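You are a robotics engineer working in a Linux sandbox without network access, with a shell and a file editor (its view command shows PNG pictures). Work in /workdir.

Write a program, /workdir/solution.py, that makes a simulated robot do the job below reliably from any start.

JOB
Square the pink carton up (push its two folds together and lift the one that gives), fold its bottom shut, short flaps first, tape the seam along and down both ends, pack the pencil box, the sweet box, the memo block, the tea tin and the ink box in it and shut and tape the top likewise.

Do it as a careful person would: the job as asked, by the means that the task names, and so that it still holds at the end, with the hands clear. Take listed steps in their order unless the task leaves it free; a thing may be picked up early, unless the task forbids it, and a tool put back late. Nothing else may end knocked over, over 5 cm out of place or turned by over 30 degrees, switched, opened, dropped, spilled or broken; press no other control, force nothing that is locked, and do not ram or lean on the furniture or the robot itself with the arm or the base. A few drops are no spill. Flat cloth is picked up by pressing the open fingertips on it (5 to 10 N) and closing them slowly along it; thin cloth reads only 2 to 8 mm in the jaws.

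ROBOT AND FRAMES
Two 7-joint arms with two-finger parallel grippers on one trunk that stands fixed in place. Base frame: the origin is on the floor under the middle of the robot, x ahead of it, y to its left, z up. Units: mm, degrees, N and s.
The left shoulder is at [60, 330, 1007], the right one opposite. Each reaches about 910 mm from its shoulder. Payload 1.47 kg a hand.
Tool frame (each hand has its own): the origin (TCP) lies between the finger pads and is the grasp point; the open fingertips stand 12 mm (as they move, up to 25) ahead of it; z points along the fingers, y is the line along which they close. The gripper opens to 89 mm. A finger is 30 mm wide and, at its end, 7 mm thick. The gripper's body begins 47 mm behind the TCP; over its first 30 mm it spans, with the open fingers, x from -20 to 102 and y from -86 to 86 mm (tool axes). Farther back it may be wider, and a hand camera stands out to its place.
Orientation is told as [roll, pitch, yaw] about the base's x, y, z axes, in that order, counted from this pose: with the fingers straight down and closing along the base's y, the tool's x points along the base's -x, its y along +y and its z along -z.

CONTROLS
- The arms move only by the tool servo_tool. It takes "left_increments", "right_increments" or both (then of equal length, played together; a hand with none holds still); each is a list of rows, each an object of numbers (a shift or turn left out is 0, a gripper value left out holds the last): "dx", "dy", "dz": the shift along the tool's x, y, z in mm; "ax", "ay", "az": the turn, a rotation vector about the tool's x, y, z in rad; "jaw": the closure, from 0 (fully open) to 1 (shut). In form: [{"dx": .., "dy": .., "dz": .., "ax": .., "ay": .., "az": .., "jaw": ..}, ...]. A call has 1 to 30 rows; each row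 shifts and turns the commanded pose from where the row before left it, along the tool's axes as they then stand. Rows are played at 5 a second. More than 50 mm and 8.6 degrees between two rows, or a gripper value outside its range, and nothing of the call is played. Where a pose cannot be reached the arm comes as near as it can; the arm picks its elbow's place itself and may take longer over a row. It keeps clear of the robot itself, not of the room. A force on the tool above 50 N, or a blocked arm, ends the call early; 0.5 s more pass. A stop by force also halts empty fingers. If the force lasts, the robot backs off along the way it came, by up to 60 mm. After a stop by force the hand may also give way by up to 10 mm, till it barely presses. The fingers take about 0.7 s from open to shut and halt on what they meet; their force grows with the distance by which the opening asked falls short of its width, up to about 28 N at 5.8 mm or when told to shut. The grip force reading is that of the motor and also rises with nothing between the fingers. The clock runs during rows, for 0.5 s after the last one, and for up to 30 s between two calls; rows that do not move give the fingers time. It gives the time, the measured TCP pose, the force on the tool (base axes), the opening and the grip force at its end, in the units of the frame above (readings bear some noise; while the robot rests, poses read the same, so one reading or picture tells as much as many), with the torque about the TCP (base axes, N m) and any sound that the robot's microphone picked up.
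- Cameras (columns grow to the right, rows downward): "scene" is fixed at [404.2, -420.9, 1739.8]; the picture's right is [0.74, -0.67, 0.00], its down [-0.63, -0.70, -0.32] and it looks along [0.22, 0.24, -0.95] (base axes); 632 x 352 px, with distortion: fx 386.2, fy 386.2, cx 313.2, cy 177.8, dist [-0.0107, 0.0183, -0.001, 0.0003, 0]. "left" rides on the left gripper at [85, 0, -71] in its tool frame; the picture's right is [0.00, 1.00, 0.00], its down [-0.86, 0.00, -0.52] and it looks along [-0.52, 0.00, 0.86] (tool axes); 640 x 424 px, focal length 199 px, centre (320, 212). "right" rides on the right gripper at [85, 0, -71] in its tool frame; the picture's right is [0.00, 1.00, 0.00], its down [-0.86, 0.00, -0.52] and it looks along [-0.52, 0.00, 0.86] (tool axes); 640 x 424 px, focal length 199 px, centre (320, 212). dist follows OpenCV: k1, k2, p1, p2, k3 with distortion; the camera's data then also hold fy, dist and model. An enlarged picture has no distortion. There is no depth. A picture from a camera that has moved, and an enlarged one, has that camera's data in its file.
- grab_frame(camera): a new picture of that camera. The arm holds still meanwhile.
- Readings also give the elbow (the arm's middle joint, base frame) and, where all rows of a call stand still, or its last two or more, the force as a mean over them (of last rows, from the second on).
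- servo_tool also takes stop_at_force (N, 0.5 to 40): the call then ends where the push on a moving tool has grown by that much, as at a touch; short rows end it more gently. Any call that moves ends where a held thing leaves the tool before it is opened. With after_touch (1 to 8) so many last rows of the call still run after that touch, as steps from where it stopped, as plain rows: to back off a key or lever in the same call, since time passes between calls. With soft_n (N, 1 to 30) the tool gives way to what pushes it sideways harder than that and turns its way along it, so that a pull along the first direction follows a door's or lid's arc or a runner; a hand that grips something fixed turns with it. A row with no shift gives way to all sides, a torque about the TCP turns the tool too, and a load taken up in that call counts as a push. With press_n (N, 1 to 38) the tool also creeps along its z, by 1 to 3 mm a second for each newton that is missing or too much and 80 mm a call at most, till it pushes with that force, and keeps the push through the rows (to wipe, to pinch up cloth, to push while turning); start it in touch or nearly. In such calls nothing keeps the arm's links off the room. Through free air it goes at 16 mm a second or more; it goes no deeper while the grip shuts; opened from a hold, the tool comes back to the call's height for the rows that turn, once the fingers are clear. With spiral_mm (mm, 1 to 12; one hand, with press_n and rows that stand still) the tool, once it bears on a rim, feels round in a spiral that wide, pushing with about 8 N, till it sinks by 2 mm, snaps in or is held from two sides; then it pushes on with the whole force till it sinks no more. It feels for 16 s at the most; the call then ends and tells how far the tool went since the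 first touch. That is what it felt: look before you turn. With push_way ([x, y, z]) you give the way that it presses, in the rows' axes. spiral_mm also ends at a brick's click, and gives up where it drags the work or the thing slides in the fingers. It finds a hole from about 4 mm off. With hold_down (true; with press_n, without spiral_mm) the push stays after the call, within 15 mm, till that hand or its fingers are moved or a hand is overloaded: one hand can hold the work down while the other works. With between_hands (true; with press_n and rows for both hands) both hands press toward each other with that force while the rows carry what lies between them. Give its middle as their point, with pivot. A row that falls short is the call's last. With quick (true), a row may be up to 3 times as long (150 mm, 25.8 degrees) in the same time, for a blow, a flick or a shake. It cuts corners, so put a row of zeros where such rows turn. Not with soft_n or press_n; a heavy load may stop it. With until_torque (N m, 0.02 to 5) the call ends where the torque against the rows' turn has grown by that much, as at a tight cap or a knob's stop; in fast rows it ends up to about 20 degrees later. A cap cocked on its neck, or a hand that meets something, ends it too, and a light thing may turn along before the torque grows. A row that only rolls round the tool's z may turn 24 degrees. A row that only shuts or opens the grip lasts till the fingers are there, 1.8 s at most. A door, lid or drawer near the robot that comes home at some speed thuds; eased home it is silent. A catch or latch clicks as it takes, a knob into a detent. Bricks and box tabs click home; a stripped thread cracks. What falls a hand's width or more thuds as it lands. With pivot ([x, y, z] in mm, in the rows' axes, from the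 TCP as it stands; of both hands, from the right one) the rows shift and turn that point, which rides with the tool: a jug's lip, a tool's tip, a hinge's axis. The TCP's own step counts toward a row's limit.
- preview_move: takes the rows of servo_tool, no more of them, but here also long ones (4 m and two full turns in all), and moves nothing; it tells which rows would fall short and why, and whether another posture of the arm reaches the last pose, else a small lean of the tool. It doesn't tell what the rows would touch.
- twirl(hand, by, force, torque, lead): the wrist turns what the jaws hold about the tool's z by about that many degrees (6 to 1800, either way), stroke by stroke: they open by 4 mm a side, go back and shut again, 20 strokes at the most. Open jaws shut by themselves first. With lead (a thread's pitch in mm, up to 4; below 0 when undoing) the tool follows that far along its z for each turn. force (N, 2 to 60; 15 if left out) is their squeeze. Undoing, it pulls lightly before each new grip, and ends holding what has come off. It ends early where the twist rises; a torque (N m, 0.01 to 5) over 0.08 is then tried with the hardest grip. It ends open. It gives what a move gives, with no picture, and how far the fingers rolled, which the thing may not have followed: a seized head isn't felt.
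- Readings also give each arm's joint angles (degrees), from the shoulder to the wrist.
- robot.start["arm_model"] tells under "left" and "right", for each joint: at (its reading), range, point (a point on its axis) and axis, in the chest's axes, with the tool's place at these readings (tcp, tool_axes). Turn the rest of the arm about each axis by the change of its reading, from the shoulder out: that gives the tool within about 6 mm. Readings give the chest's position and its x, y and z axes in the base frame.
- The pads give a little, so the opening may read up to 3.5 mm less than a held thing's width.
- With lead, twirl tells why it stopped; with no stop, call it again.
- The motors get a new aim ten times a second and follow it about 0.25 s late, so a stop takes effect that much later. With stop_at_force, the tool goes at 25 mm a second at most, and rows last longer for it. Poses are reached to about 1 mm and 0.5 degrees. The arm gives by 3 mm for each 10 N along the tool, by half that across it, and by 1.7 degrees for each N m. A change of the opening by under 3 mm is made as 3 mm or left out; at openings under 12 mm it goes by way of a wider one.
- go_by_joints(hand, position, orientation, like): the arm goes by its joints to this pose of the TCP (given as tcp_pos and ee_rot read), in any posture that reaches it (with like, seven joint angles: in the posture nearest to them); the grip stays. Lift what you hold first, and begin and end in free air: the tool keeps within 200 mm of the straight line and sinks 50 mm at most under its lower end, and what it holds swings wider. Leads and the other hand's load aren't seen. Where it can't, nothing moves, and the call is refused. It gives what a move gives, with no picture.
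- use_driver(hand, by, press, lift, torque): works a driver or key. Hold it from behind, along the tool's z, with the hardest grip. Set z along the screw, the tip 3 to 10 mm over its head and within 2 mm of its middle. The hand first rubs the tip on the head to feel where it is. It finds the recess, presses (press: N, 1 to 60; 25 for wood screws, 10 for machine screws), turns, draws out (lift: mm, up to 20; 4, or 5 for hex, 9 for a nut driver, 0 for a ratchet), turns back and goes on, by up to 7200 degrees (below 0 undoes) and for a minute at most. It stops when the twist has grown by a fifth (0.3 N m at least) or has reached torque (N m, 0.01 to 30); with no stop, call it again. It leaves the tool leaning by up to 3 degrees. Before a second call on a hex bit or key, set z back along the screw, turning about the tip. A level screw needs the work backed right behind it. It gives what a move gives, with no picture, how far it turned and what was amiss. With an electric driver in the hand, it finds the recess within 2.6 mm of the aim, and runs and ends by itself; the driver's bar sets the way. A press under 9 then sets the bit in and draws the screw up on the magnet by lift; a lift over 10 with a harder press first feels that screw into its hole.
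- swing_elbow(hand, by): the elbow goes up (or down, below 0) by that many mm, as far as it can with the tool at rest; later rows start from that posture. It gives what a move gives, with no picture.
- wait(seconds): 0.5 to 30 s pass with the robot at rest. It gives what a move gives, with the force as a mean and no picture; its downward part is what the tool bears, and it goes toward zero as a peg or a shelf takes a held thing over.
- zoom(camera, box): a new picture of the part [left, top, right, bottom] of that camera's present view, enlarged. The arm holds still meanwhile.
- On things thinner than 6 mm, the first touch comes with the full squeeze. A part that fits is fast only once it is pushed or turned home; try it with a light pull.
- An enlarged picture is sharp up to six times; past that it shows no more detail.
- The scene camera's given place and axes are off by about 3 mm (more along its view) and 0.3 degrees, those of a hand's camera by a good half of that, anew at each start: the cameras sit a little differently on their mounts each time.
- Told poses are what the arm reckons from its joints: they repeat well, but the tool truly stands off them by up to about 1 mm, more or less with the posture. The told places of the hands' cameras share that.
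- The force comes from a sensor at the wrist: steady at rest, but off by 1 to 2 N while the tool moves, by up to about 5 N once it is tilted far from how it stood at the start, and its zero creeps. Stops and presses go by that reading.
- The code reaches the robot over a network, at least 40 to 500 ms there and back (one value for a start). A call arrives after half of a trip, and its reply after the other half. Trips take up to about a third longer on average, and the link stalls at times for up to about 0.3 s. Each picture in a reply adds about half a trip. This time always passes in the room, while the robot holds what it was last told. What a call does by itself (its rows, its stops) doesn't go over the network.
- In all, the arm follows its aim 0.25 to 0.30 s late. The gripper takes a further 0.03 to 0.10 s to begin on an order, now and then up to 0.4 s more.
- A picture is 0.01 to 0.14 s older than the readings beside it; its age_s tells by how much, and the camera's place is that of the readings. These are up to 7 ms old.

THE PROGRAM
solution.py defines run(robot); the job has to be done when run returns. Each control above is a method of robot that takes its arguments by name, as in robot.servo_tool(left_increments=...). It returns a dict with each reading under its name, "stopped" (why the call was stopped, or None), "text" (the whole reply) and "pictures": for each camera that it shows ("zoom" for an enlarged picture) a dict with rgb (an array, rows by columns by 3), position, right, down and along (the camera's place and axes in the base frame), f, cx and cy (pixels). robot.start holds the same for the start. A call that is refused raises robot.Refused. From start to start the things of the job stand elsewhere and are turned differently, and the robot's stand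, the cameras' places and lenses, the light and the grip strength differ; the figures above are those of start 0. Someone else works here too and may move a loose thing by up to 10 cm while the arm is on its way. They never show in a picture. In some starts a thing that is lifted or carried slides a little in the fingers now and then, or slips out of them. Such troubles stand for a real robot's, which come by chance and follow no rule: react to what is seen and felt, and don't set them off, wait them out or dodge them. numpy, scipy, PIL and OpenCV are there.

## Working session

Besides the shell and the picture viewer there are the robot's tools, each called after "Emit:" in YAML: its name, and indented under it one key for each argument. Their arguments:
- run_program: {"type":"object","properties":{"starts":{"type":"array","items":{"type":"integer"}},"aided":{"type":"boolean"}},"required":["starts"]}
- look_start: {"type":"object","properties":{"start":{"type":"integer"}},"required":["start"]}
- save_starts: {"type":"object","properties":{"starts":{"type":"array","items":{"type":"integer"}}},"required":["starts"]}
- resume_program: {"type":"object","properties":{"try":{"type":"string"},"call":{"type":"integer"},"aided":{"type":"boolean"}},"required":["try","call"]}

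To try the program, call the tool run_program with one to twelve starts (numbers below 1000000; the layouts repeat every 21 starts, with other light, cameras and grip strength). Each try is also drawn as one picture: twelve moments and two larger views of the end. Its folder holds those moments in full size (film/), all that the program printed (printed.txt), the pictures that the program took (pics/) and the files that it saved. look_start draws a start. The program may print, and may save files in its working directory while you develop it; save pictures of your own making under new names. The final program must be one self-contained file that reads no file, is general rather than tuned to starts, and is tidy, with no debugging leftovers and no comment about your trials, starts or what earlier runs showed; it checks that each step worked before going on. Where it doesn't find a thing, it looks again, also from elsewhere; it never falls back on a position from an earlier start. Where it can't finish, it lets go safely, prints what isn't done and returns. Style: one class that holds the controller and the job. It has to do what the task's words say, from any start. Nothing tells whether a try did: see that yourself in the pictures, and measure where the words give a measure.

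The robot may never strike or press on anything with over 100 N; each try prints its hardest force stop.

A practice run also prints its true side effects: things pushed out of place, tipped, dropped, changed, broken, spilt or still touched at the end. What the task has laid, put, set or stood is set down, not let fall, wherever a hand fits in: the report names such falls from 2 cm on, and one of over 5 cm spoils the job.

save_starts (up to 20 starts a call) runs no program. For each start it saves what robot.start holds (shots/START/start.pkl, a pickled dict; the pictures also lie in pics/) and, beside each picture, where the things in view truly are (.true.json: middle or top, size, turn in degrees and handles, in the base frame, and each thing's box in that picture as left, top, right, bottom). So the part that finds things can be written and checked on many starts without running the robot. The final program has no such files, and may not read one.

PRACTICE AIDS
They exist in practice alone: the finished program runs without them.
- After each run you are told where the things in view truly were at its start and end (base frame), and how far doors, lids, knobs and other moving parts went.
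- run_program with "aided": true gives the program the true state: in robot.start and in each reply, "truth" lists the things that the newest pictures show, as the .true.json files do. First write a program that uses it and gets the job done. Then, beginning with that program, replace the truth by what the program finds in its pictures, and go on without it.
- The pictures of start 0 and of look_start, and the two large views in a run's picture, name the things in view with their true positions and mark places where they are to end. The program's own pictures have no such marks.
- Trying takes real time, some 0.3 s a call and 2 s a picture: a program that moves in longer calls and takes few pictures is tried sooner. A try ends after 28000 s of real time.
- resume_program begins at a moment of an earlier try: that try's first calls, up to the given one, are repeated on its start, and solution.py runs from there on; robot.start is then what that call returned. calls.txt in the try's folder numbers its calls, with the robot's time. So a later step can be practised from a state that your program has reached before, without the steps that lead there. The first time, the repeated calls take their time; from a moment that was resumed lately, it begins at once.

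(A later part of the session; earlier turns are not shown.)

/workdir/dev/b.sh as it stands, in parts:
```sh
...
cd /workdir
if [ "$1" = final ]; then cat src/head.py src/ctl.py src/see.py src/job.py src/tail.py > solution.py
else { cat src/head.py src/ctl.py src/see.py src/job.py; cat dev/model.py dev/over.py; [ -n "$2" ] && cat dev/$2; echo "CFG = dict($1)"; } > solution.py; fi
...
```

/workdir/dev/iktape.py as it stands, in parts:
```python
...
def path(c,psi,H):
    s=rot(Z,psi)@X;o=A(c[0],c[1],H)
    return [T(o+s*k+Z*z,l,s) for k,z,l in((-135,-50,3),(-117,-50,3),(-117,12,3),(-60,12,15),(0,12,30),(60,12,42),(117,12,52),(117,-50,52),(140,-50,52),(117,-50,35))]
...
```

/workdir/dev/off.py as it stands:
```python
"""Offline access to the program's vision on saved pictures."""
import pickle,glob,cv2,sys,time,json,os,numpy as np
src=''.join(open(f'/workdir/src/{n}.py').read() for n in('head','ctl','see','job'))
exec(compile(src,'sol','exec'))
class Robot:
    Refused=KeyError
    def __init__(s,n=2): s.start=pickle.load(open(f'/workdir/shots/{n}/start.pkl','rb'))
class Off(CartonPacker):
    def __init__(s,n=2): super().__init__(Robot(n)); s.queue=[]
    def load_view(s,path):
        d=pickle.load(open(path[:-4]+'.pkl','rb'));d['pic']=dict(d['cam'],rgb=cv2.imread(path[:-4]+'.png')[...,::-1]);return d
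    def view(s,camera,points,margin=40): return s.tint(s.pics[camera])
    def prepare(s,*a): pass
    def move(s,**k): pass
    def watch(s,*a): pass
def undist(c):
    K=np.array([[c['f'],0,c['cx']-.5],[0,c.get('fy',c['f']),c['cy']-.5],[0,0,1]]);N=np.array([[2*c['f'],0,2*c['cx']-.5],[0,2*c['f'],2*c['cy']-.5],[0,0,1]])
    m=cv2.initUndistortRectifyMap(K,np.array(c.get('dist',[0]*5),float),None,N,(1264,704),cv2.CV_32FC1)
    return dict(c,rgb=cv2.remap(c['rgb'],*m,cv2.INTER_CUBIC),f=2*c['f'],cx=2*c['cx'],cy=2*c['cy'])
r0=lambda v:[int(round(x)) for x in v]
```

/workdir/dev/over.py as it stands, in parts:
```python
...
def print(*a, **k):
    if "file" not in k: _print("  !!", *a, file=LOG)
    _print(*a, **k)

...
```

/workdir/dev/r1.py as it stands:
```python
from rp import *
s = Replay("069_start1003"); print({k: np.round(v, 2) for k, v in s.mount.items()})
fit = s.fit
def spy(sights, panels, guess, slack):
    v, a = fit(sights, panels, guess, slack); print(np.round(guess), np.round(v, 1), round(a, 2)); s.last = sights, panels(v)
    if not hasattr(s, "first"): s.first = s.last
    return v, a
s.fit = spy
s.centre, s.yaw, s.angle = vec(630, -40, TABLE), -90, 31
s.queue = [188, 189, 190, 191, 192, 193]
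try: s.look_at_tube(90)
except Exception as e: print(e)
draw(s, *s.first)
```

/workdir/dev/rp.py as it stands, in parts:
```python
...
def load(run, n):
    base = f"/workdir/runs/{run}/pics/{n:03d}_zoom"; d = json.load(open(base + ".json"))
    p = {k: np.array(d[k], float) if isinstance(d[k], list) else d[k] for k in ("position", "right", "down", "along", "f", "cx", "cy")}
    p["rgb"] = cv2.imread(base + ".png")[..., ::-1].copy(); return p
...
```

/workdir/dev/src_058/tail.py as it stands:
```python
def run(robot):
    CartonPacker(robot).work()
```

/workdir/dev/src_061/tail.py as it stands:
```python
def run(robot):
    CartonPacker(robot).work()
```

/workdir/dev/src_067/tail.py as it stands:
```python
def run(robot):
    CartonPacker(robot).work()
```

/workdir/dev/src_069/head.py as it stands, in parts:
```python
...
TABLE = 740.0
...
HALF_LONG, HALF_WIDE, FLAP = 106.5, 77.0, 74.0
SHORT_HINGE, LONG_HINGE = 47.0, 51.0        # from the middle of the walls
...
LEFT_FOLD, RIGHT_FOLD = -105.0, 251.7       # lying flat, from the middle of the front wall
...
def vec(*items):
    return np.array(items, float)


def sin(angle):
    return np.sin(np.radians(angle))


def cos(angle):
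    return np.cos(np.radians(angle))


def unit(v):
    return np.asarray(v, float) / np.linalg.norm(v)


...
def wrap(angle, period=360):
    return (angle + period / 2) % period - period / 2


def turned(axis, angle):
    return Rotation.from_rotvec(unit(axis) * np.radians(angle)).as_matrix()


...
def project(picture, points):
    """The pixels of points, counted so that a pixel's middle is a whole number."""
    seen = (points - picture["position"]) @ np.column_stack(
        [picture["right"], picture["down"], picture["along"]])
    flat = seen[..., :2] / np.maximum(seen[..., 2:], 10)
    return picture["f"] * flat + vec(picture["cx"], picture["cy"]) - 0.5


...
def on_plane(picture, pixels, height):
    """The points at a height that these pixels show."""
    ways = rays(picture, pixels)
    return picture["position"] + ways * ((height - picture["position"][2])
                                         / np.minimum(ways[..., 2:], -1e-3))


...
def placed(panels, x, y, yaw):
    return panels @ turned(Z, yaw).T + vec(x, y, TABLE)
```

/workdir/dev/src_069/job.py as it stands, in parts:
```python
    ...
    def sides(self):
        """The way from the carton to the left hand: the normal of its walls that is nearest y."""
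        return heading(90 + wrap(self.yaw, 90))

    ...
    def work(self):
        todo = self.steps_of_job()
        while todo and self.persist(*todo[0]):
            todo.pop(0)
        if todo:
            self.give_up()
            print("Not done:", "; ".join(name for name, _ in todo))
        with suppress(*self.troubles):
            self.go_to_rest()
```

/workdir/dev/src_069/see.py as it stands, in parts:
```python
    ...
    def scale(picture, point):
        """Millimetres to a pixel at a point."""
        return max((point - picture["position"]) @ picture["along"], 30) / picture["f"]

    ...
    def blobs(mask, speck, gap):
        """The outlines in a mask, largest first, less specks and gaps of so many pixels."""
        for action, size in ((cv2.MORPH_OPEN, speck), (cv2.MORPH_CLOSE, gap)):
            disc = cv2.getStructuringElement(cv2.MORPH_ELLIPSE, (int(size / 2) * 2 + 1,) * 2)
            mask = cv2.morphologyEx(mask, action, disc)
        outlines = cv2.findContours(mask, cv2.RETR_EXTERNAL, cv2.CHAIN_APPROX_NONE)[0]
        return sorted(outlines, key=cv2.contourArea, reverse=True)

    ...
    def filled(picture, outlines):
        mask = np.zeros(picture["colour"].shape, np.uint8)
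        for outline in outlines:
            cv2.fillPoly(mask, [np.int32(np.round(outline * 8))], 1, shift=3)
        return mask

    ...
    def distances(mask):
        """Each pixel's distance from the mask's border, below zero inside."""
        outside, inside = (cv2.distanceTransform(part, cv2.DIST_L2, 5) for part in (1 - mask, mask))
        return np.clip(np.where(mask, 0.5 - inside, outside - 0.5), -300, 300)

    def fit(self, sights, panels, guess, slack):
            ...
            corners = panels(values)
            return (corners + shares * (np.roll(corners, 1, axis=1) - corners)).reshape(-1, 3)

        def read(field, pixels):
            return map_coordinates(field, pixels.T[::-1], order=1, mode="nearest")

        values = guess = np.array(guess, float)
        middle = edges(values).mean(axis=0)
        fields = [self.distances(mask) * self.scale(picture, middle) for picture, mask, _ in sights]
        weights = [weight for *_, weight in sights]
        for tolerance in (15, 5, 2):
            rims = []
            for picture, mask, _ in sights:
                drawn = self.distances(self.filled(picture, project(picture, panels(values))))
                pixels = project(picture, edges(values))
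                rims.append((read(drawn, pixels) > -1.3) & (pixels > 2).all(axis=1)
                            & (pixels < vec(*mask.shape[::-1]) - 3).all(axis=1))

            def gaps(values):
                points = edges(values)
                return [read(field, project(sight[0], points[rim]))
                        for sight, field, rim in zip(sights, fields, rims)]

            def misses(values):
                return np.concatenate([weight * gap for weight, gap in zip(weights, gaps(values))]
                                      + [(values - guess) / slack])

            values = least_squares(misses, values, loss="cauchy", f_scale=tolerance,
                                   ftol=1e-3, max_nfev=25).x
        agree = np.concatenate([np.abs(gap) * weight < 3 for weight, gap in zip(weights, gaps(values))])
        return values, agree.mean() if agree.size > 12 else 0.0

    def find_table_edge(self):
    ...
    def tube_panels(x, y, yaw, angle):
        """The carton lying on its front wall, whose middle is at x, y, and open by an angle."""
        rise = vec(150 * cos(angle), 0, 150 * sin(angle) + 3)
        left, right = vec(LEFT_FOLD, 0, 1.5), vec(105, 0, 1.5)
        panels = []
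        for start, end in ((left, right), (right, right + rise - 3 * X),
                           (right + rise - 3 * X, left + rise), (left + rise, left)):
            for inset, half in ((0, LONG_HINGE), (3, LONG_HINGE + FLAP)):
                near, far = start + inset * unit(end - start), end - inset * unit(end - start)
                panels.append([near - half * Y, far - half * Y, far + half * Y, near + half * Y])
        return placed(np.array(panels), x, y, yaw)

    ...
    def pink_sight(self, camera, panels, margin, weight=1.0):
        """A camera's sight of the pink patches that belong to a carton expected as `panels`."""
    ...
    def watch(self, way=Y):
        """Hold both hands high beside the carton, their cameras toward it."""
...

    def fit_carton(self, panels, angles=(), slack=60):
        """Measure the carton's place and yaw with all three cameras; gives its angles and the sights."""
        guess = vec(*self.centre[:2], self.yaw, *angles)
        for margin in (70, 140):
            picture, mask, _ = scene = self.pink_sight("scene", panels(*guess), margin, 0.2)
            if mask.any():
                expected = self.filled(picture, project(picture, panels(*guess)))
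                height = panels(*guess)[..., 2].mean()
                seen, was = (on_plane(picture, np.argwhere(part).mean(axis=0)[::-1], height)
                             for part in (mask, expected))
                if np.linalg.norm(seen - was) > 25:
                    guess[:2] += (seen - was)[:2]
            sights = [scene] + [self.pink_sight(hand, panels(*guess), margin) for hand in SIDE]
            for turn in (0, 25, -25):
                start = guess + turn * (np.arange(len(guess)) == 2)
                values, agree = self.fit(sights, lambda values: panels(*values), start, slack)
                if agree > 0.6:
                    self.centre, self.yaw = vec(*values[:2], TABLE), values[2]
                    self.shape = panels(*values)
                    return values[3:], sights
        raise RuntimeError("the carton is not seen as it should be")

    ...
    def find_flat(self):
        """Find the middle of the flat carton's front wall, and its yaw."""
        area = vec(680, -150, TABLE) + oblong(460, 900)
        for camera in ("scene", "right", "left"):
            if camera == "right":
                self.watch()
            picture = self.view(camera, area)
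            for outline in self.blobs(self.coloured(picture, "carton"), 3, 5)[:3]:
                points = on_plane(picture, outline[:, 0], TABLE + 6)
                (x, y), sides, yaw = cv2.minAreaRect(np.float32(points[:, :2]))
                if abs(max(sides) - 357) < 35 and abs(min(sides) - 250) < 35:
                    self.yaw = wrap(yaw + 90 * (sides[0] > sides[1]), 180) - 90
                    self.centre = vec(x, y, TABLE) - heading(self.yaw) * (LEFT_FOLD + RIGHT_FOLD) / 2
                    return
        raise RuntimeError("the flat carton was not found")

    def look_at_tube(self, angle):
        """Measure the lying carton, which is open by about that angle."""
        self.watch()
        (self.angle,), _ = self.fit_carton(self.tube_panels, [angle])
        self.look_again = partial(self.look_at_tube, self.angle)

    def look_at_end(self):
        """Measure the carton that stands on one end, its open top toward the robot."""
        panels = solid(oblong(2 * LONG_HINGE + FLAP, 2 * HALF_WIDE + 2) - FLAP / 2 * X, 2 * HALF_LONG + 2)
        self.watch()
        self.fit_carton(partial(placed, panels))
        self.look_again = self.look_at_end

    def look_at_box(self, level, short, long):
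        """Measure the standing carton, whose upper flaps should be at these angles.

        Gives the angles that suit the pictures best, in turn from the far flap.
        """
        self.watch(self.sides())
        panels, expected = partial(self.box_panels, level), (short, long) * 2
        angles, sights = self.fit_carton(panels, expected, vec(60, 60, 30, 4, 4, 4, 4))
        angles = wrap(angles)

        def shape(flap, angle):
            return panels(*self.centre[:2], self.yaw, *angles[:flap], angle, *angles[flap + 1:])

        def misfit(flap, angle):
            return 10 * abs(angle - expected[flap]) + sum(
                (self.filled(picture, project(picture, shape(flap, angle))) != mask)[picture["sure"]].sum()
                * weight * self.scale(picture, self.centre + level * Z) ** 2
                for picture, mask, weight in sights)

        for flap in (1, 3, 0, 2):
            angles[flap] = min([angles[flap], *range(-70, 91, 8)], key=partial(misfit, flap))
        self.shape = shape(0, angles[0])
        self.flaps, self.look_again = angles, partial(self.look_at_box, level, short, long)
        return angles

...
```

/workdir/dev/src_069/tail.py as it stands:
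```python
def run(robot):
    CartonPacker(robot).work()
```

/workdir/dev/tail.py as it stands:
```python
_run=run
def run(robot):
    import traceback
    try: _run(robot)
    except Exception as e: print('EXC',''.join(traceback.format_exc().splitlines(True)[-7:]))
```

```bash
cd /workdir; python3 - <<'E'
p='src/see.py'; s=open(p).read()
old='''        agree = np.concatenate([np.abs(gap) * weight < 3 for weight, gap in zip(weights, gaps(values))])
        return values, agree.mean() if agree.size > 12 else 0.0
'''
new='''        weight = np.repeat(weights, [rim.sum() for rim in rims])
        agree = np.abs(np.concatenate(gaps(values))) * weight < 3
        return values, np.average(agree, weights=weight) if weight.sum() > 12 else 0.0
'''
assert old in s; s=s.replace(old,new)
old=s[s.index('    def fit_carton('):s.index('            sights = [scene] +')]
new='''    def fit_carton(self, panels, way=Y, angles=(), slack=60):
        """Measure the carton's place and yaw with all three cameras; gives its angles and the sights."""
        guess = vec(*self.centre[:2], self.yaw, *angles)
        for margin, aside in ((70, 0), (140, 0), (140, 20), (140, -20)):
            self.watch(turned(Z, aside) @ way)
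            picture, mask, _ = scene = self.pink_sight("scene", panels(*guess), margin, 0.2)
            expected = self.filled(picture, project(picture, panels(*guess)))
            # An arm may hide a part of the carton; only pink beyond the guess shows that it has moved.
            if (mask > expected).sum() > 0.12 * mask.sum():
                height = panels(*guess)[..., 2].mean()
                seen, was = (on_plane(picture, np.argwhere(part).mean(axis=0)[::-1], height)
                             for part in (mask, expected))
                guess[:2] += (seen - was)[:2]
'''
s=s.replace(old,new)
s=s.replace('''        self.watch()
        (self.angle,), _ = self.fit_carton(self.tube_panels, [angle])''','''        (self.angle,), _ = self.fit_carton(self.tube_panels, Y, [angle])''')
s=s.replace('''        self.watch()
        self.fit_carton(partial(placed, panels))''','''        self.fit_carton(partial(placed, panels))''')
s=s.replace('''        self.watch(self.sides())
        panels, expected = partial(self.box_panels, level), (short, long) * 2
        angles, sights = self.fit_carton(panels, expected, vec(60, 60, 30, 4, 4, 4, 4))''','''        panels, expected = partial(self.box_panels, level), (short, long) * 2
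        angles, sights = self.fit_carton(panels, self.sides(), expected, vec(60, 60, 30, 4, 4, 4, 4))''')
open(p,'w').write(s)
E
diff dev/src_069/see.py src/see.py; cd dev; python3 r1.py; cd ..; python3 dev/vc.py 3 '06[57]'; python3 dev/vc.py 5 '05[89]'
```

```text
194,195c194,196
<         agree = np.concatenate([np.abs(gap) * weight < 3 for weight, gap in zip(weights, gaps(values))])
<         return values, agree.mean() if agree.size > 12 else 0.0
---
>         weight = np.repeat(weights, [rim.sum() for rim in rims])
>         agree = np.abs(np.concatenate(gaps(values))) * weight < 3
>         return values, np.average(agree, weights=weight) if weight.sum() > 12 else 0.0
447c448
<     def fit_carton(self, panels, angles=(), slack=60):
---
>     def fit_carton(self, panels, way=Y, angles=(), slack=60):
450c451,452
<         for margin in (70, 140):
---
>         for margin, aside in ((70, 0), (140, 0), (140, 20), (140, -20)):
>             self.watch(turned(Z, aside) @ way)
452,453c454,456
<             if mask.any():
<                 expected = self.filled(picture, project(picture, panels(*guess)))
---
>             expected = self.filled(picture, project(picture, panels(*guess)))
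>             # An arm may hide a part of the carton; only pink beyond the guess shows that it has moved.
>             if (mask > expected).sum() > 0.12 * mask.sum():
457,458c460
<                 if np.linalg.norm(seen - was) > 25:
<                     guess[:2] += (seen - was)[:2]
---
>                 guess[:2] += (seen - was)[:2]
494,495c496
<         self.watch()
<         (self.angle,), _ = self.fit_carton(self.tube_panels, [angle])
---
>         (self.angle,), _ = self.fit_carton(self.tube_panels, Y, [angle])
501d501
<         self.watch()
510d509
<         self.watch(self.sides())
512c511
<         angles, sights = self.fit_carton(panels, expected, vec(60, 60, 30, 4, 4, 4, 4))
---
>         angles, sights = self.fit_carton(panels, self.sides(), expected, vec(60, 60, 30, 4, 4, 4, 4))
{'scene': array([0., 0., 0., 0., 0., 0.]), 'left': array([ 0.43,  0.85, -1.3 ,  0.07, -0.31, -0.12]), 'right': array([ 1.83,  0.47, -0.51,  0.08, -0.07,  0.15])}
[630. -40. -90.  90.] [630.  -32.2 -90.4  91.5] 0.64
125 q [0.58 0.66 0.82] pos [ 2.3  4.4 99. ] yaw [ 0.9  3.3 99. ] flap [ 2. 10. 99.] moved 3
065_start86/v026:q0.63,1mm,0,f2 065_start91/v041:q0.60,99mm,99,f99,moved 065_start94/v030:q0.65,1mm,-1,f3 067_start113/v043:q0.60,99mm,99,f99,moved 067_start113/v068:q0.66,1mm,-5,f6 067_start113/v082:q0.58,99mm,99,f99,moved 067_start115/v088:q0.75,3mm,-4,f2 067_start64/v061:q0.67,3mm,-1,f41 067_start64/v097:q0.84,4mm,0,f54 067_start91/v087:q0.68,1mm,-2,f36 067_start94/v030:q0.65,2mm,0,f5
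65 q [0.61 0.73 0.85] pos [1.9 3.8 4.5] yaw [0.7 2.7 3.3] flap [2. 5. 6.] moved 0
058_start40/v084:q0.61,3mm,-1,f3
```

```bash
cd /workdir; python3 - <<'E'
p='src/see.py'; s=open(p).read()
old='''        fields = [self.distances(mask) * self.scale(picture, middle) for picture, mask, _ in sights]
'''
assert old in s
old2='''                drawn = self.distances(self.filled(picture, project(picture, panels(values))))
'''
new2='''                drawn = self.filled(picture, project(picture, panels(values)))
                # The masks show no narrow slots.
                drawn = self.blobs(drawn, 0, 9 / self.scale(picture, middle))
                drawn = self.distances(self.filled(picture, drawn))
'''
assert old2 in s; s=s.replace(old2,new2)
open(p,'w').write(s)
E
cat > dev/vw.py <<'E'
# vw.py every pattern: agreement of right and wrong fits of the carton
exec(open('/workdir/dev/off.py').read())
from multiprocessing import Pool
def one(f):
    kind=f.split('_',2)[2][:-6]
    k=int(os.path.basename(f)[1:4]); fs=[(glob.glob(f'{os.path.dirname(f)}/v{k+i:03d}_{kind}*.png') or [None])[0] for i in range(3)]
    if None in fs: return []
    o=Off(); D=[o.load_view(g) for g in fs]; x=D[0]; T=D[2]['truth']; a=x['args']
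    o.pics={{'s':'scene','l':'left','r':'right'}[g[-5]]:y['pic'] for g,y in zip(fs,D)}
    if len(o.pics)<3: return []
    o.centre,o.yaw,o.table_edge=x['centre'],x['yaw'],x['edge']; fit=o.fit; Q=[]
    def spy(*b): r=fit(*b); Q.append((b,r)); return r
    o.fit=spy
    try:
        if kind=='look_at_box': o.look_at_box(a['level'],a['short'],a['long'])
        elif kind=='look_at_tube': o.look_at_tube(a['angle'])
        else: o.look_at_end()
    except RuntimeError: pass
    (sights,panels,guess,slack),(v,q)=max(Q,key=lambda e:e[1][1]); out=[(kind,f[14:-4],1,q)]
    for d in ((70,0,0),(0,-80,30),(30,30,60),(0,0,90)):
        g=v.copy(); g[:3]+=d; w,p=fit(sights,panels,g,slack)
        if np.linalg.norm(w[:2]-v[:2])>10 or abs(wrap(w[2]-v[2],180))>8: out.append((kind,f[14:-4],0,p))
    return out
fs=[f for f in sorted(glob.glob(f'/workdir/runs/{sys.argv[2]}*/v*look_at_*_s.png'))][::int(sys.argv[1])]
with Pool(2) as pool: R=sum(pool.map(one,fs),[])
for kind in ('look_at_box','look_at_tube','look_at_end'):
    for ok in (1,0):
        q=[r[3] for r in R if r[0]==kind and r[2]==ok]
        if q: print(kind,ok,len(q),np.percentile(q,[0,5,50,95,100]).round(2))
print([(r[1],round(r[3],2)) for r in R if (r[2] and r[3]<.63) or (not r[2] and r[3]>.48)][:20])
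E
cd dev; python3 r1.py; cd ..; time python3 dev/vw.py 2 '06[57]'
```

```text
{'scene': array([0., 0., 0., 0., 0., 0.]), 'left': array([ 0.43,  0.85, -1.3 ,  0.07, -0.31, -0.12]), 'right': array([ 1.83,  0.47, -0.51,  0.08, -0.07,  0.15])}
[630. -40. -90.  90.] [630.  -32.2 -90.2  91.2] 0.65
look_at_box 1 185 [0.61 0.7  0.87 0.96 1.  ]
look_at_box 0 440 [0.15 0.22 0.38 0.48 0.53]
look_at_tube 1 35 [0.62 0.68 0.81 0.95 0.97]
look_at_tube 0 59 [0.12 0.15 0.37 0.59 0.69]
look_at_end 1 12 [0.74 0.74 0.87 0.91 0.92]
look_at_end 0 23 [0.27 0.32 0.4  0.54 0.54]
[('065_start103/v019_look_at_tube_s', np.float64(0.54)), ('065_start103/v019_look_at_tube_s', np.float64(0.54)), ('065_start103/v060_look_at_end_s', np.float64(0.52)), ('065_start103/v079_look_at_box_s', np.float64(0.48)), ('065_start103/v092_look_at_box_s', np.float64(0.49)), ('065_start108/v021_look_at_tube_s', np.float64(0.69)), ('065_start108/v021_look_at_tube_s', np.float64(0.51)), ('065_start108/v075_look_at_end_s', np.float64(0.51)), ('065_start119/v046_look_at_tube_s', np.float64(0.57)), ('065_start119/v087_look_at_end_s', np.float64(0.53)), ('065_start119/v095_look_at_box_s', np.float64(0.5)), ('065_start23/v026_look_at_box_s', np.float64(0.52)), ('065_start23/v069_look_at_box_s', np.float64(0.53)), ('065_start68/v020_look_at_tube_s', np.float64(0.59)), ('065_start76/v023_look_at_tube_s', np.float64(0.55)), ('065_start76/v023_look_at_tube_s', np.float64(0.54)), ('065_start76/v064_look_at_end_s', np.float64(0.5)), ('065_start76/v072_look_at_box_s', np.float64(0.5)), ('065_start86/v038_look_at_box_s', np.float64(0.5)), ('065_start94/v059_look_at_end_s', np.float64(0.53))]
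real	1m20.260s
user	2m32.586s
sys	0m1.476s
```

```bash
cd /workdir; python3 - <<'E'
p='src/see.py'; s=open(p).read()
s=s.replace('for margin, aside in ((70, 0), (140, 0), (140, 20), (140, -20)):','for margin, aside, least in ((70, 0, 0.6), (140, 0, 0.6), (140, 20, 0.55), (140, -20, 0.5)):')
s=s.replace('''                if agree > 0.6:
                    self.centre, self.yaw = vec(*values[:2], TABLE), values[2]''','''                if agree > least:
                    self.centre, self.yaw = vec(*values[:2], TABLE), values[2]''')
open(p,'w').write(s)
E
cat > dev/vt.py <<'E'
# tube model variants on saved tube views
exec(open('/workdir/dev/off.py').read())
from multiprocessing import Pool
def variant(up,out,inset,wide):
    def tube_panels(x, y, yaw, angle):
        rise = vec(150 * cos(angle), 0, 150 * sin(angle) + up)
        left, right = vec(LEFT_FOLD-out, 0, 1.5), vec(105+out, 0, 1.5)
        panels = []
        for start, end in ((left, right), (right, right + rise - 3 * X), (right + rise - 3 * X, left + rise), (left + rise, left)):
            for ins, half in ((0, LONG_HINGE), (inset, LONG_HINGE + FLAP+wide)):
                near, far = start + ins * unit(end - start), end - ins * unit(end - start)
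                panels.append([near - half * Y, far - half * Y, far + half * Y, near + half * Y])
        return placed(np.array(panels), x, y, yaw)
    return tube_panels
V=[(3,0,3,0),(6,0,3,0),(6,1.5,3,0),(6,1.5,0,0),(3,0,0,0),(6,3,3,0),(6,1.5,3,1),(6,0,0,0)]
def one(f):
    k=int(os.path.basename(f)[1:4]); fs=[(glob.glob(f'{os.path.dirname(f)}/v{k+i:03d}_look_at_tube*.png') or [None])[0] for i in range(3)]
    if None in fs: return None
    o=Off(); D=[o.load_view(g) for g in fs]; x=D[0]; T=D[2]['truth']; a=x['args']
    o.pics={{'s':'scene','l':'left','r':'right'}[g[-5]]:y['pic'] for g,y in zip(fs,D)}
    if len(o.pics)<3 or 'pink carton' not in T: return None
    out=[]; fit=o.fit; Q=[]
    def spy(*b): r=fit(*b); Q.append(r[1]); return r
    o.fit=spy; t=T['pink carton']; ang=T['pink carton left wall']['now']
    for v in V:
        o.centre,o.yaw,o.table_edge=x['centre'],x['yaw'],x['edge']; o.tube_panels=variant(*v)
        try: o.look_at_tube(a['angle'])
        except RuntimeError: pass
        out.append((ang,Q[-1],*(o.centre[:2]-t['centre'][:2]),o.angle-ang))
    return out
fs=sorted(glob.glob('/workdir/runs/06[57]*/v*look_at_tube_s.png'))
with Pool(2) as pool: R=np.array([r for r in pool.map(one,fs) if r])
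for lo,hi in ((0,15),(15,60),(60,120)):
    A=R[(R[:,0,0]>=lo)&(R[:,0,0]<hi)]; print(lo,len(A))
    for i,v in enumerate(V): print('  ',v,np.percentile(A[:,i,1],[0,50]).round(2),'dy',np.percentile(A[:,i,3],[0,50,100]).round(1),'da',np.percentile(A[:,i,4],[0,50,100]).round(1))
E
time python3 dev/vt.py
```

```text
0 25
   (3, 0, 3, 0) [0.67 0.87] dy [-2.1  0.7 13.9] da [1.2 2.2 3.6]
   (6, 0, 3, 0) [0.68 0.88] dy [-2.2  0.8 13.8] da [0.1 1.  3.2]
   (6, 1.5, 3, 0) [0.66 0.85] dy [-3.2 -0.7 12.3] da [-0.1  0.5  2.7]
   (6, 1.5, 0, 0) [0.7  0.89] dy [-2.7 -0.4 12.1] da [-0.4  0.2  2.6]
   (3, 0, 0, 0) [0.71 0.9 ] dy [-1.6  1.  13.8] da [1.1 2.  3.6]
   (6, 3, 3, 0) [0.65 0.85] dy [-4.5 -2.  10.6] da [-0.8 -0.1  2.1]
   (6, 1.5, 3, 1) [0.68 0.87] dy [-3.3 -0.9  0.8] da [-0.4  0.1  0.7]
   (6, 0, 0, 0) [0.7  0.91] dy [-1.6  1.  13.3] da [0.1 0.8 3. ]
15 22
   (3, 0, 3, 0) [0.59 0.74] dy [-3.6  0.4  1.8] da [0.5 2.2 3. ]
   (6, 0, 3, 0) [0.6  0.75] dy [-2.8  0.2  1.7] da [-0.9  0.6  1.3]
   (6, 1.5, 3, 0) [0.69 0.8 ] dy [-3.2 -1.1  0.4] da [-1.2  0.1  1. ]
   (6, 1.5, 0, 0) [0.65 0.77] dy [-2.9 -0.7  0.9] da [-1.4  0.2  1.4]
   (3, 0, 0, 0) [0.56 0.7 ] dy [-5.  -0.4  1.7] da [-0.3  1.4  2.8]
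   (6, 3, 3, 0) [0.65 0.8 ] dy [-4.  -1.6 -0.5] da [-1.   0.1  1.2]
   (6, 1.5, 3, 1) [0.67 0.79] dy [-3.2 -1.   0.4] da [-1.3 -0.1  0.9]
   (6, 0, 0, 0) [0.58 0.73] dy [-2.2  0.1  1.8] da [-1.3 -0.2  0.8]
60 22
   (3, 0, 3, 0) [0.69 0.82] dy [-2.9  0.1  2. ] da [-2.3 -0.6  0.2]
   (6, 0, 3, 0) [0.75 0.92] dy [-2.2  0.   1.9] da [-1.5 -0.6  0.4]
   (6, 1.5, 3, 0) [0.76 0.95] dy [-1.9  0.   2.2] da [-1.3 -0.7  0.2]
   (6, 1.5, 0, 0) [0.79 0.93] dy [-2.   0.4  2.8] da [-1.6 -0.7  0.4]
   (3, 0, 0, 0) [0.69 0.87] dy [-1.4  0.3  1.9] da [-2.1 -1.  -0.1]
   (6, 3, 3, 0) [0.73 0.88] dy [-2.8 -0.2  4.2] da [-2.2 -0.6  0.7]
   (6, 1.5, 3, 1) [0.73 0.89] dy [-1.6  0.   2.1] da [-1.5 -0.7  0.3]
   (6, 0, 0, 0) [0.71 0.95] dy [-2.8  0.2  1.9] da [-1.5 -0.7  0.3]
real	0m48.579s
user	1m27.911s
sys	0m4.501s
```

```bash
cd /workdir; python3 - <<'E'
p='src/see.py'; s=open(p).read()
s=s.replace('''150 * sin(angle) + 3)
        left, right = vec(LEFT_FOLD, 0, 1.5), vec(105, 0, 1.5)''','''150 * sin(angle) + 6)
        left, right = vec(-HALF_LONG, 0, 1.5), vec(HALF_LONG, 0, 1.5)''')
s=s.replace("((0, LONG_HINGE), (3, LONG_HINGE + FLAP))","((0, LONG_HINGE), (3, LONG_HINGE + FLAP + 1))")
open(p,'w').write(s)
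E
cd dev; python3 r1.py; cd ..; grep -hE "v063_|v099_" runs/067_start64/log.txt; grep -h "v089_" runs/067_start91/log.txt;  python3 dev/vc.py 3 '06[57]'
```

```text
{'scene': array([0., 0., 0., 0., 0., 0.]), 'left': array([ 0.43,  0.85, -1.3 ,  0.07, -0.31, -0.12]), 'right': array([ 1.83,  0.47, -0.51,  0.08, -0.07,  0.15])}
[630. -40. -90.  90.] [629.6 -32.  -89.9  91.1] 0.89
  > v063_look_at_box_r [599, -32] -1 [0, 42, 2, -2] e[1, -3]-0.8 B[l97 r90 f90 b90] T[l-0 r0 f0 b1]  q0.77
  > v099_look_at_box_r [608, -54] -90 [1, -43, 54, -38] e[-1, -4]0.3 B[l90 r90 f90 b90] T[l-0 r0 f-38 b-44]  q0.87
  > v089_look_at_box_r [600, -34] -2 [2, -46, 2, -5] e[1, -1]-2.3 B[l90 r90 f90 b90] T[l0 r0 f-41 b-42]  q0.66
125 q [0.62 0.71 0.87] pos [2.3 4.2 5.6] yaw [0.9 3.4 5.1] flap [ 3.  6. 53.] moved 0
065_start103/v068:q0.85,4mm,-4,f4 065_start91/v095:q0.67,3mm,-1,f37 067_start113/v043:q0.63,5mm,-5,f4 067_start113/v068:q0.85,1mm,-5,f6 067_start113/v082:q0.75,2mm,-5,f3 067_start113/v133:q0.66,2mm,-2,f0 067_start115/v072:q0.66,3mm,-2,f2 067_start115/v088:q0.84,3mm,-5,f6 067_start64/v061:q0.80,3mm,-1,f38 067_start64/v097:q0.83,4mm,0,f53 067_start88/v129:q0.62,3mm,2,f0
```

```bash
cd /workdir; cat dev/t6.py | head -30; python3 dev/t6.py 067_start91 87; cp m.png m1.png;  python3 dev/t6.py 067_start64 97; cp m.png m2.png; python3 dev/t6.py 067_start64 61; python3 -c "
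import cv2,numpy as np
L=[cv2.imread(f) for f in ('m1.png','m2.png','m.png')];w=min(i.shape[1] for i in L);g=np.vstack([i[:,:w] for i in L]);k=1500/w;cv2.imwrite('m.png',cv2.resize(g,None,fx=k,fy=k,interpolation=cv2.INTER_AREA))"
```

```text
# t6.py RUN first_view_number : the three views of a look_at_box with masks
exec(open('/workdir/dev/off.py').read())
run,k=sys.argv[1],int(sys.argv[2]); d=Off(); fs=[glob.glob(f'/workdir/runs/{run}/v{k+i:03d}*.png')[0] for i in range(3)]; V=[d.load_view(f) for f in fs]
d.pics=dict(zip(('scene','left','right'),[v['pic'] for v in V])); v=V[0]; d.centre,d.yaw,d.table_edge,d.angle=v['centre'],v['yaw'],v['edge'],90
S=[]; o=d.pink_sight; d.pink_sight=lambda *a: S.append(o(*a)) or S[-1]
print(v['args'],d.look_at_box(v['args']['level'],v['args']['short'],v['args']['long'])); ims=[]
for p,m,_ in S[-3:]:
    im=p['rgb'][...,::-1].copy(); cv2.drawContours(im,cv2.findContours(m,cv2.RETR_LIST,1)[0],-1,(0,160,0),2)
    cv2.drawContours(im,cv2.findContours(d.filled(p,project(p,d.shape)),cv2.RETR_LIST,1)[0],-1,(255,0,0),1); ims.append(cv2.resize(im,(int(im.shape[1]*300/im.shape[0]),300),interpolation=cv2.INTER_AREA))
cv2.imwrite('/workdir/m.png',np.hstack(ims))
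{'level': 52.5, 'short': 0, 'long': -48.0} [  2.         -46.           0.56188463 -38.        ]
{'level': 52.5, 'short': 0, 'long': -48.0} [  0.91854592 -43.01283893  53.39317368 -38.53859888]
{'level': 52.5, 'short': 0, 'long': 0} [ 0.05399176 38.79457646  2.         -1.97864182]
```

View /workdir/m.png

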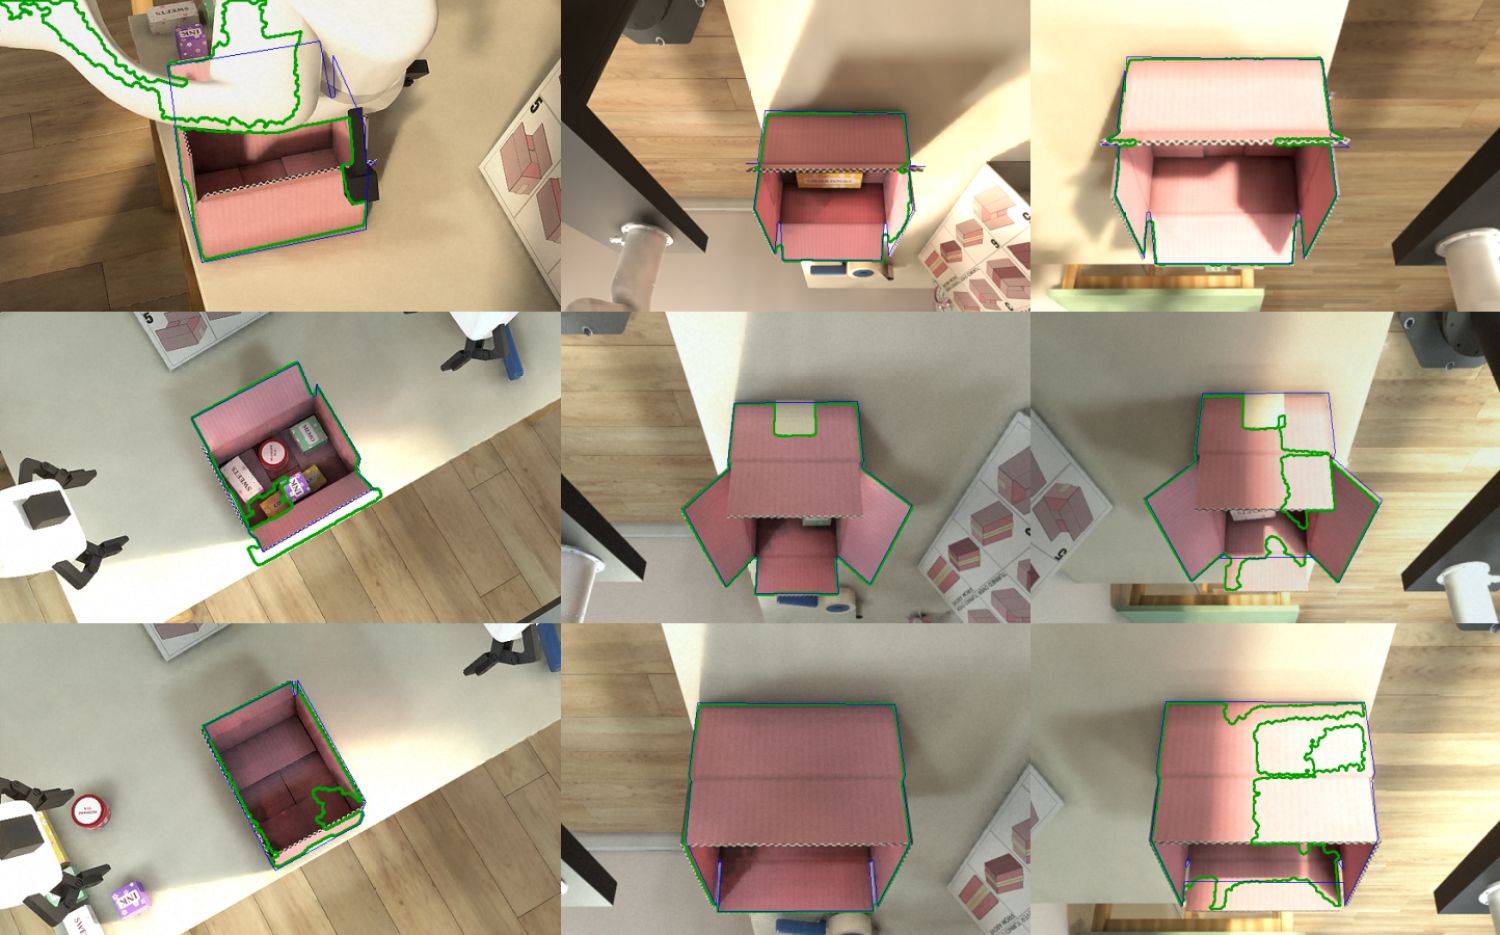

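```bash
cd /workdir; python3 - <<'E'
p='src/see.py'; s=open(p).read()
old='''        self.flaps, self.look_again = angles, partial(self.look_at_box, level, short, long)
'''
new='''        self.look_again = partial(self.look_at_box, level, short, long)
        # Glare may mislead the search, so the expected angles get their turn when a step keeps failing.
        self.flaps = expected if self.attempt % 3 == 2 else angles
'''
assert old in s; open(p,'w').write(s.replace(old,new))
E
grep -n "self.flaps" src/*.py; ls runs/069_start1002 runs/069_start1002/film
```

```text
src/ctl.py:19:        self.flaps, self.shape, self.look_again = None, None, None
src/job.py:384:        board = Z * cos(self.flaps[3]) - out * sin(self.flaps[3])
src/see.py:531:        self.flaps = expected if self.attempt % 3 == 2 else angles
runs/069_start1002:
calls.txt
film
film.png
pics
printed.txt
solution.py

runs/069_start1002/film:
00_0s.png
01_39s.png
02_95s.png
03_140s.png
04_223s.png
05_322s.png
06_502s.png
07_689s.png
08_850s.png
09_993s.png
10_1225s.png
11_1393s.png
```

View /workdir/runs/069_start1002/film.png

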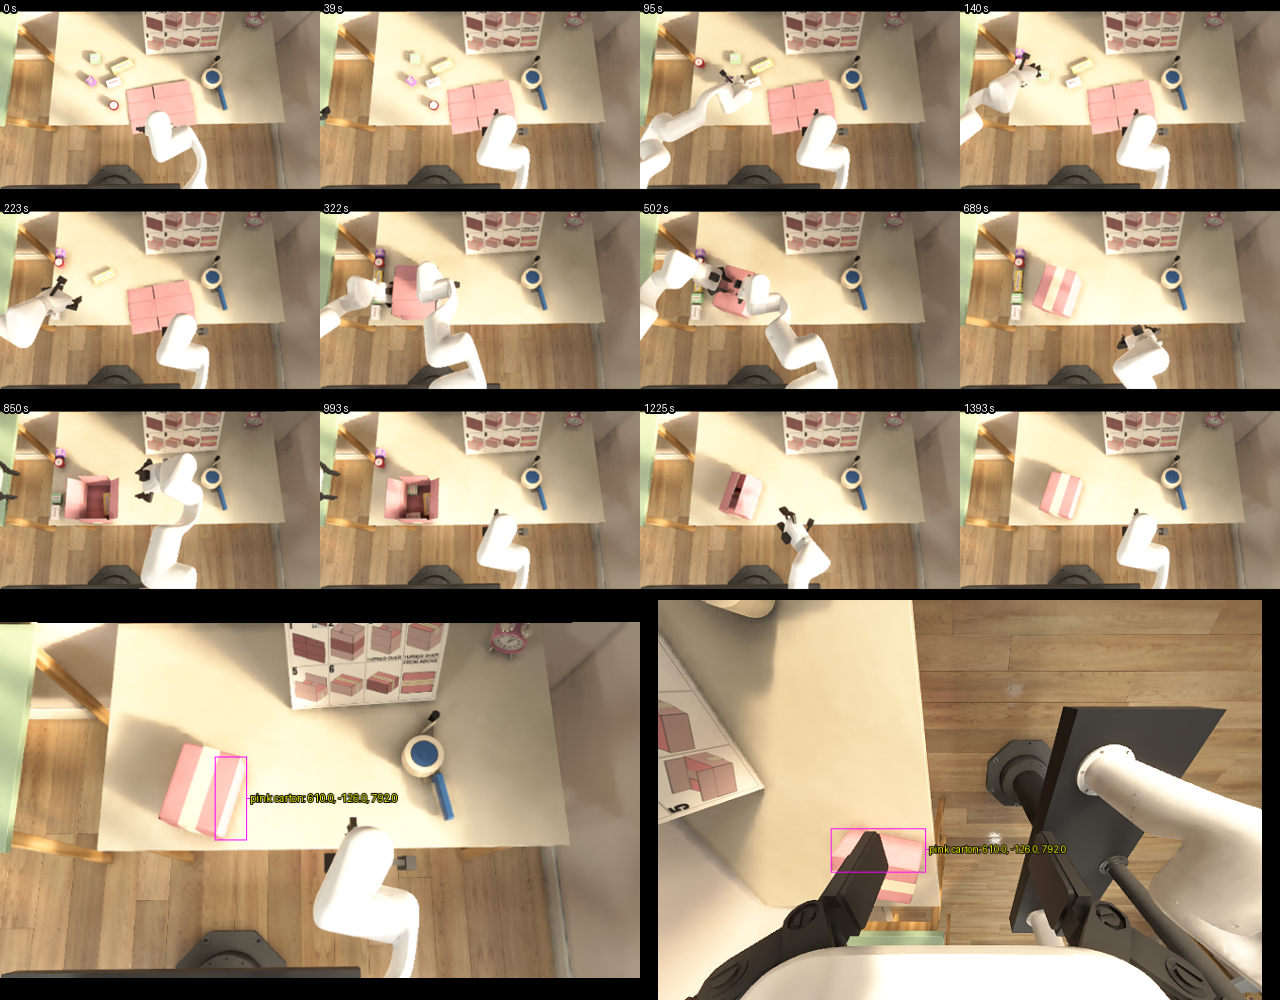

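```bash
cd /workdir; cat > dev/fin.py <<'E'
# fin.py RUN [first count]: per start, the close views of the bottom tape, the packed goods and the top tape
import sys,glob,json,cv2,numpy as np
rows=[]; ds=sorted(glob.glob(f'/workdir/runs/{sys.argv[1]}_start*'))
if len(sys.argv)>2: ds=ds[int(sys.argv[2]):][:int(sys.argv[3])]
for d in ds:
    if 'Not done' in open(d+'/printed.txt').read(): continue
    fs=sorted(glob.glob(d+'/pics/*_zoom.json'),key=lambda f:int(f.split('/')[-1].split('_')[0])); J=[json.load(open(f)) for f in fs]
    near=J[-1]; k=[i for i,j in enumerate(J) if np.dot(j['along'],near['along'])>.99 and abs(j['position'][2]-near['position'][2]-73.5)<6 and np.linalg.norm(np.subtract(j['position'],near['position'])[:2])<60]
    pick=([k[-1]-2,k[-1]-1,k[-1]] if k else [0,0,0])+[-3,-2,-1]; ims=[]
    for i in pick:
        im=cv2.imread(fs[i][:-5]+'.png'); h,w=im.shape[:2]; s=min(230/w,150/h); im=cv2.resize(im,None,fx=s,fy=s,interpolation=cv2.INTER_AREA)
        ims.append(cv2.copyMakeBorder(im,0,152-im.shape[0],0,232-im.shape[1],0))
    im=cv2.imread(sorted(glob.glob(d+'/film/*.png'))[-1]); ims.append(cv2.resize(im,(273,152),interpolation=cv2.INTER_AREA))
    r=np.hstack(ims); cv2.putText(r,d.split('start')[1],(3,14),0,.5,(0,0,0),3); cv2.putText(r,d.split('start')[1],(3,14),0,.5,(0,255,255),1); rows.append(r)
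cv2.imwrite('/workdir/m.png',np.vstack(rows))
E
python3 dev/fin.py 069
```

```text
(no output)
```

View /workdir/m.png

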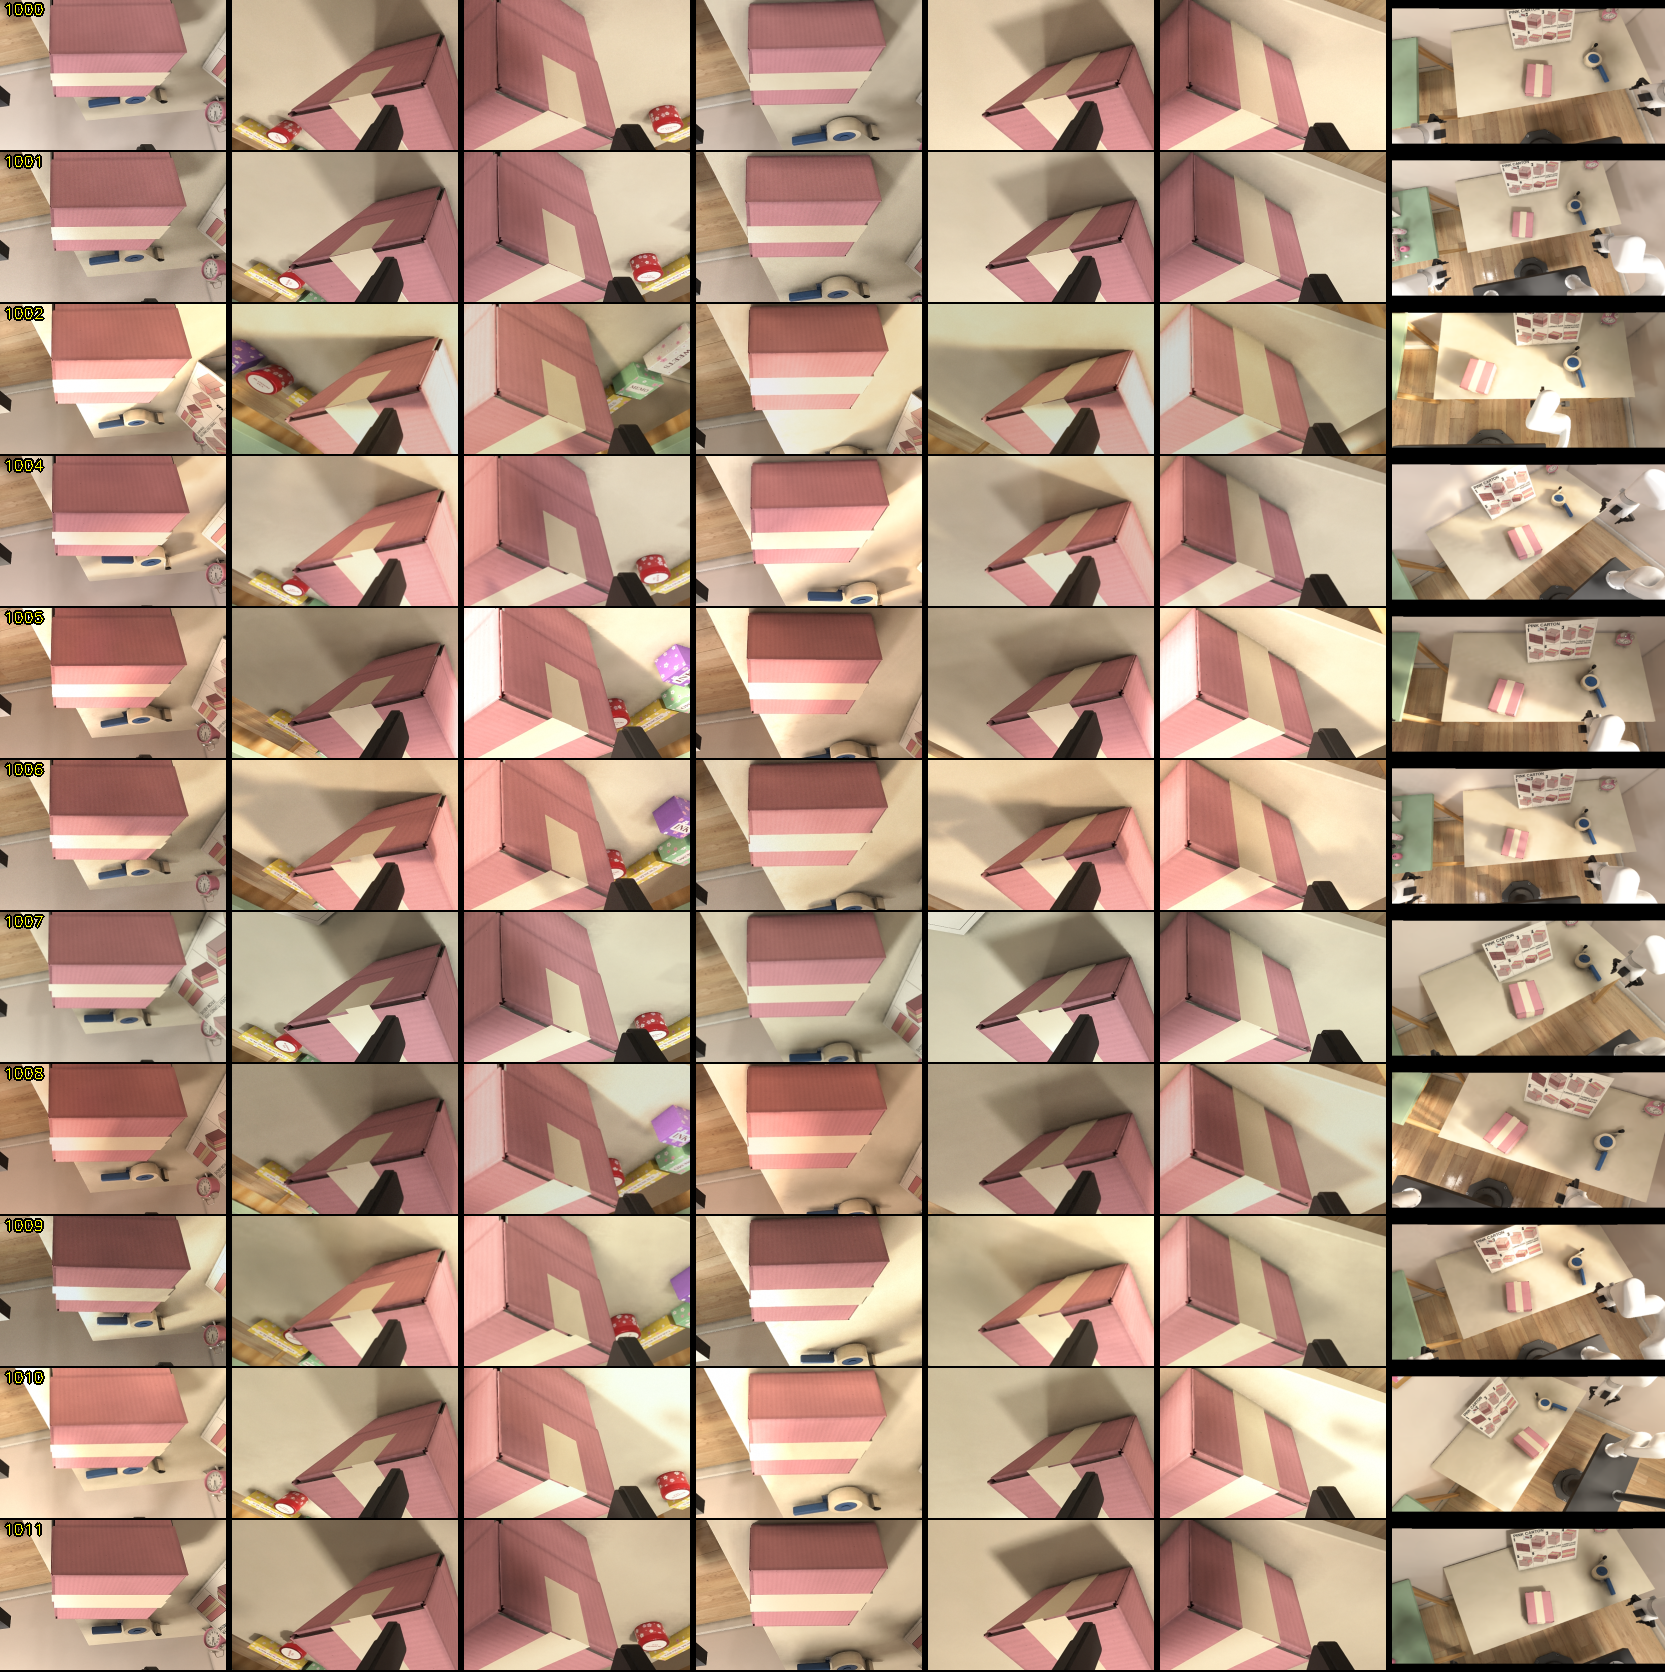

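```bash
cd /workdir; printf '\n\ndef run(robot):\n    CartonPacker(robot).work()\n' > src/tail.py; for f in head ctl see job; do tail -2 src/$f.py | cat -A | cut -c1-60; done; dev/b.sh final; awk 'length>110' solution.py; cp -r src dev/src_070
```

```text
$
$
                self.jump(hand, pose, self.best_posture(hand
$
        return True$
$
        with suppress(*self.troubles):$
            self.go_to_rest()$
```

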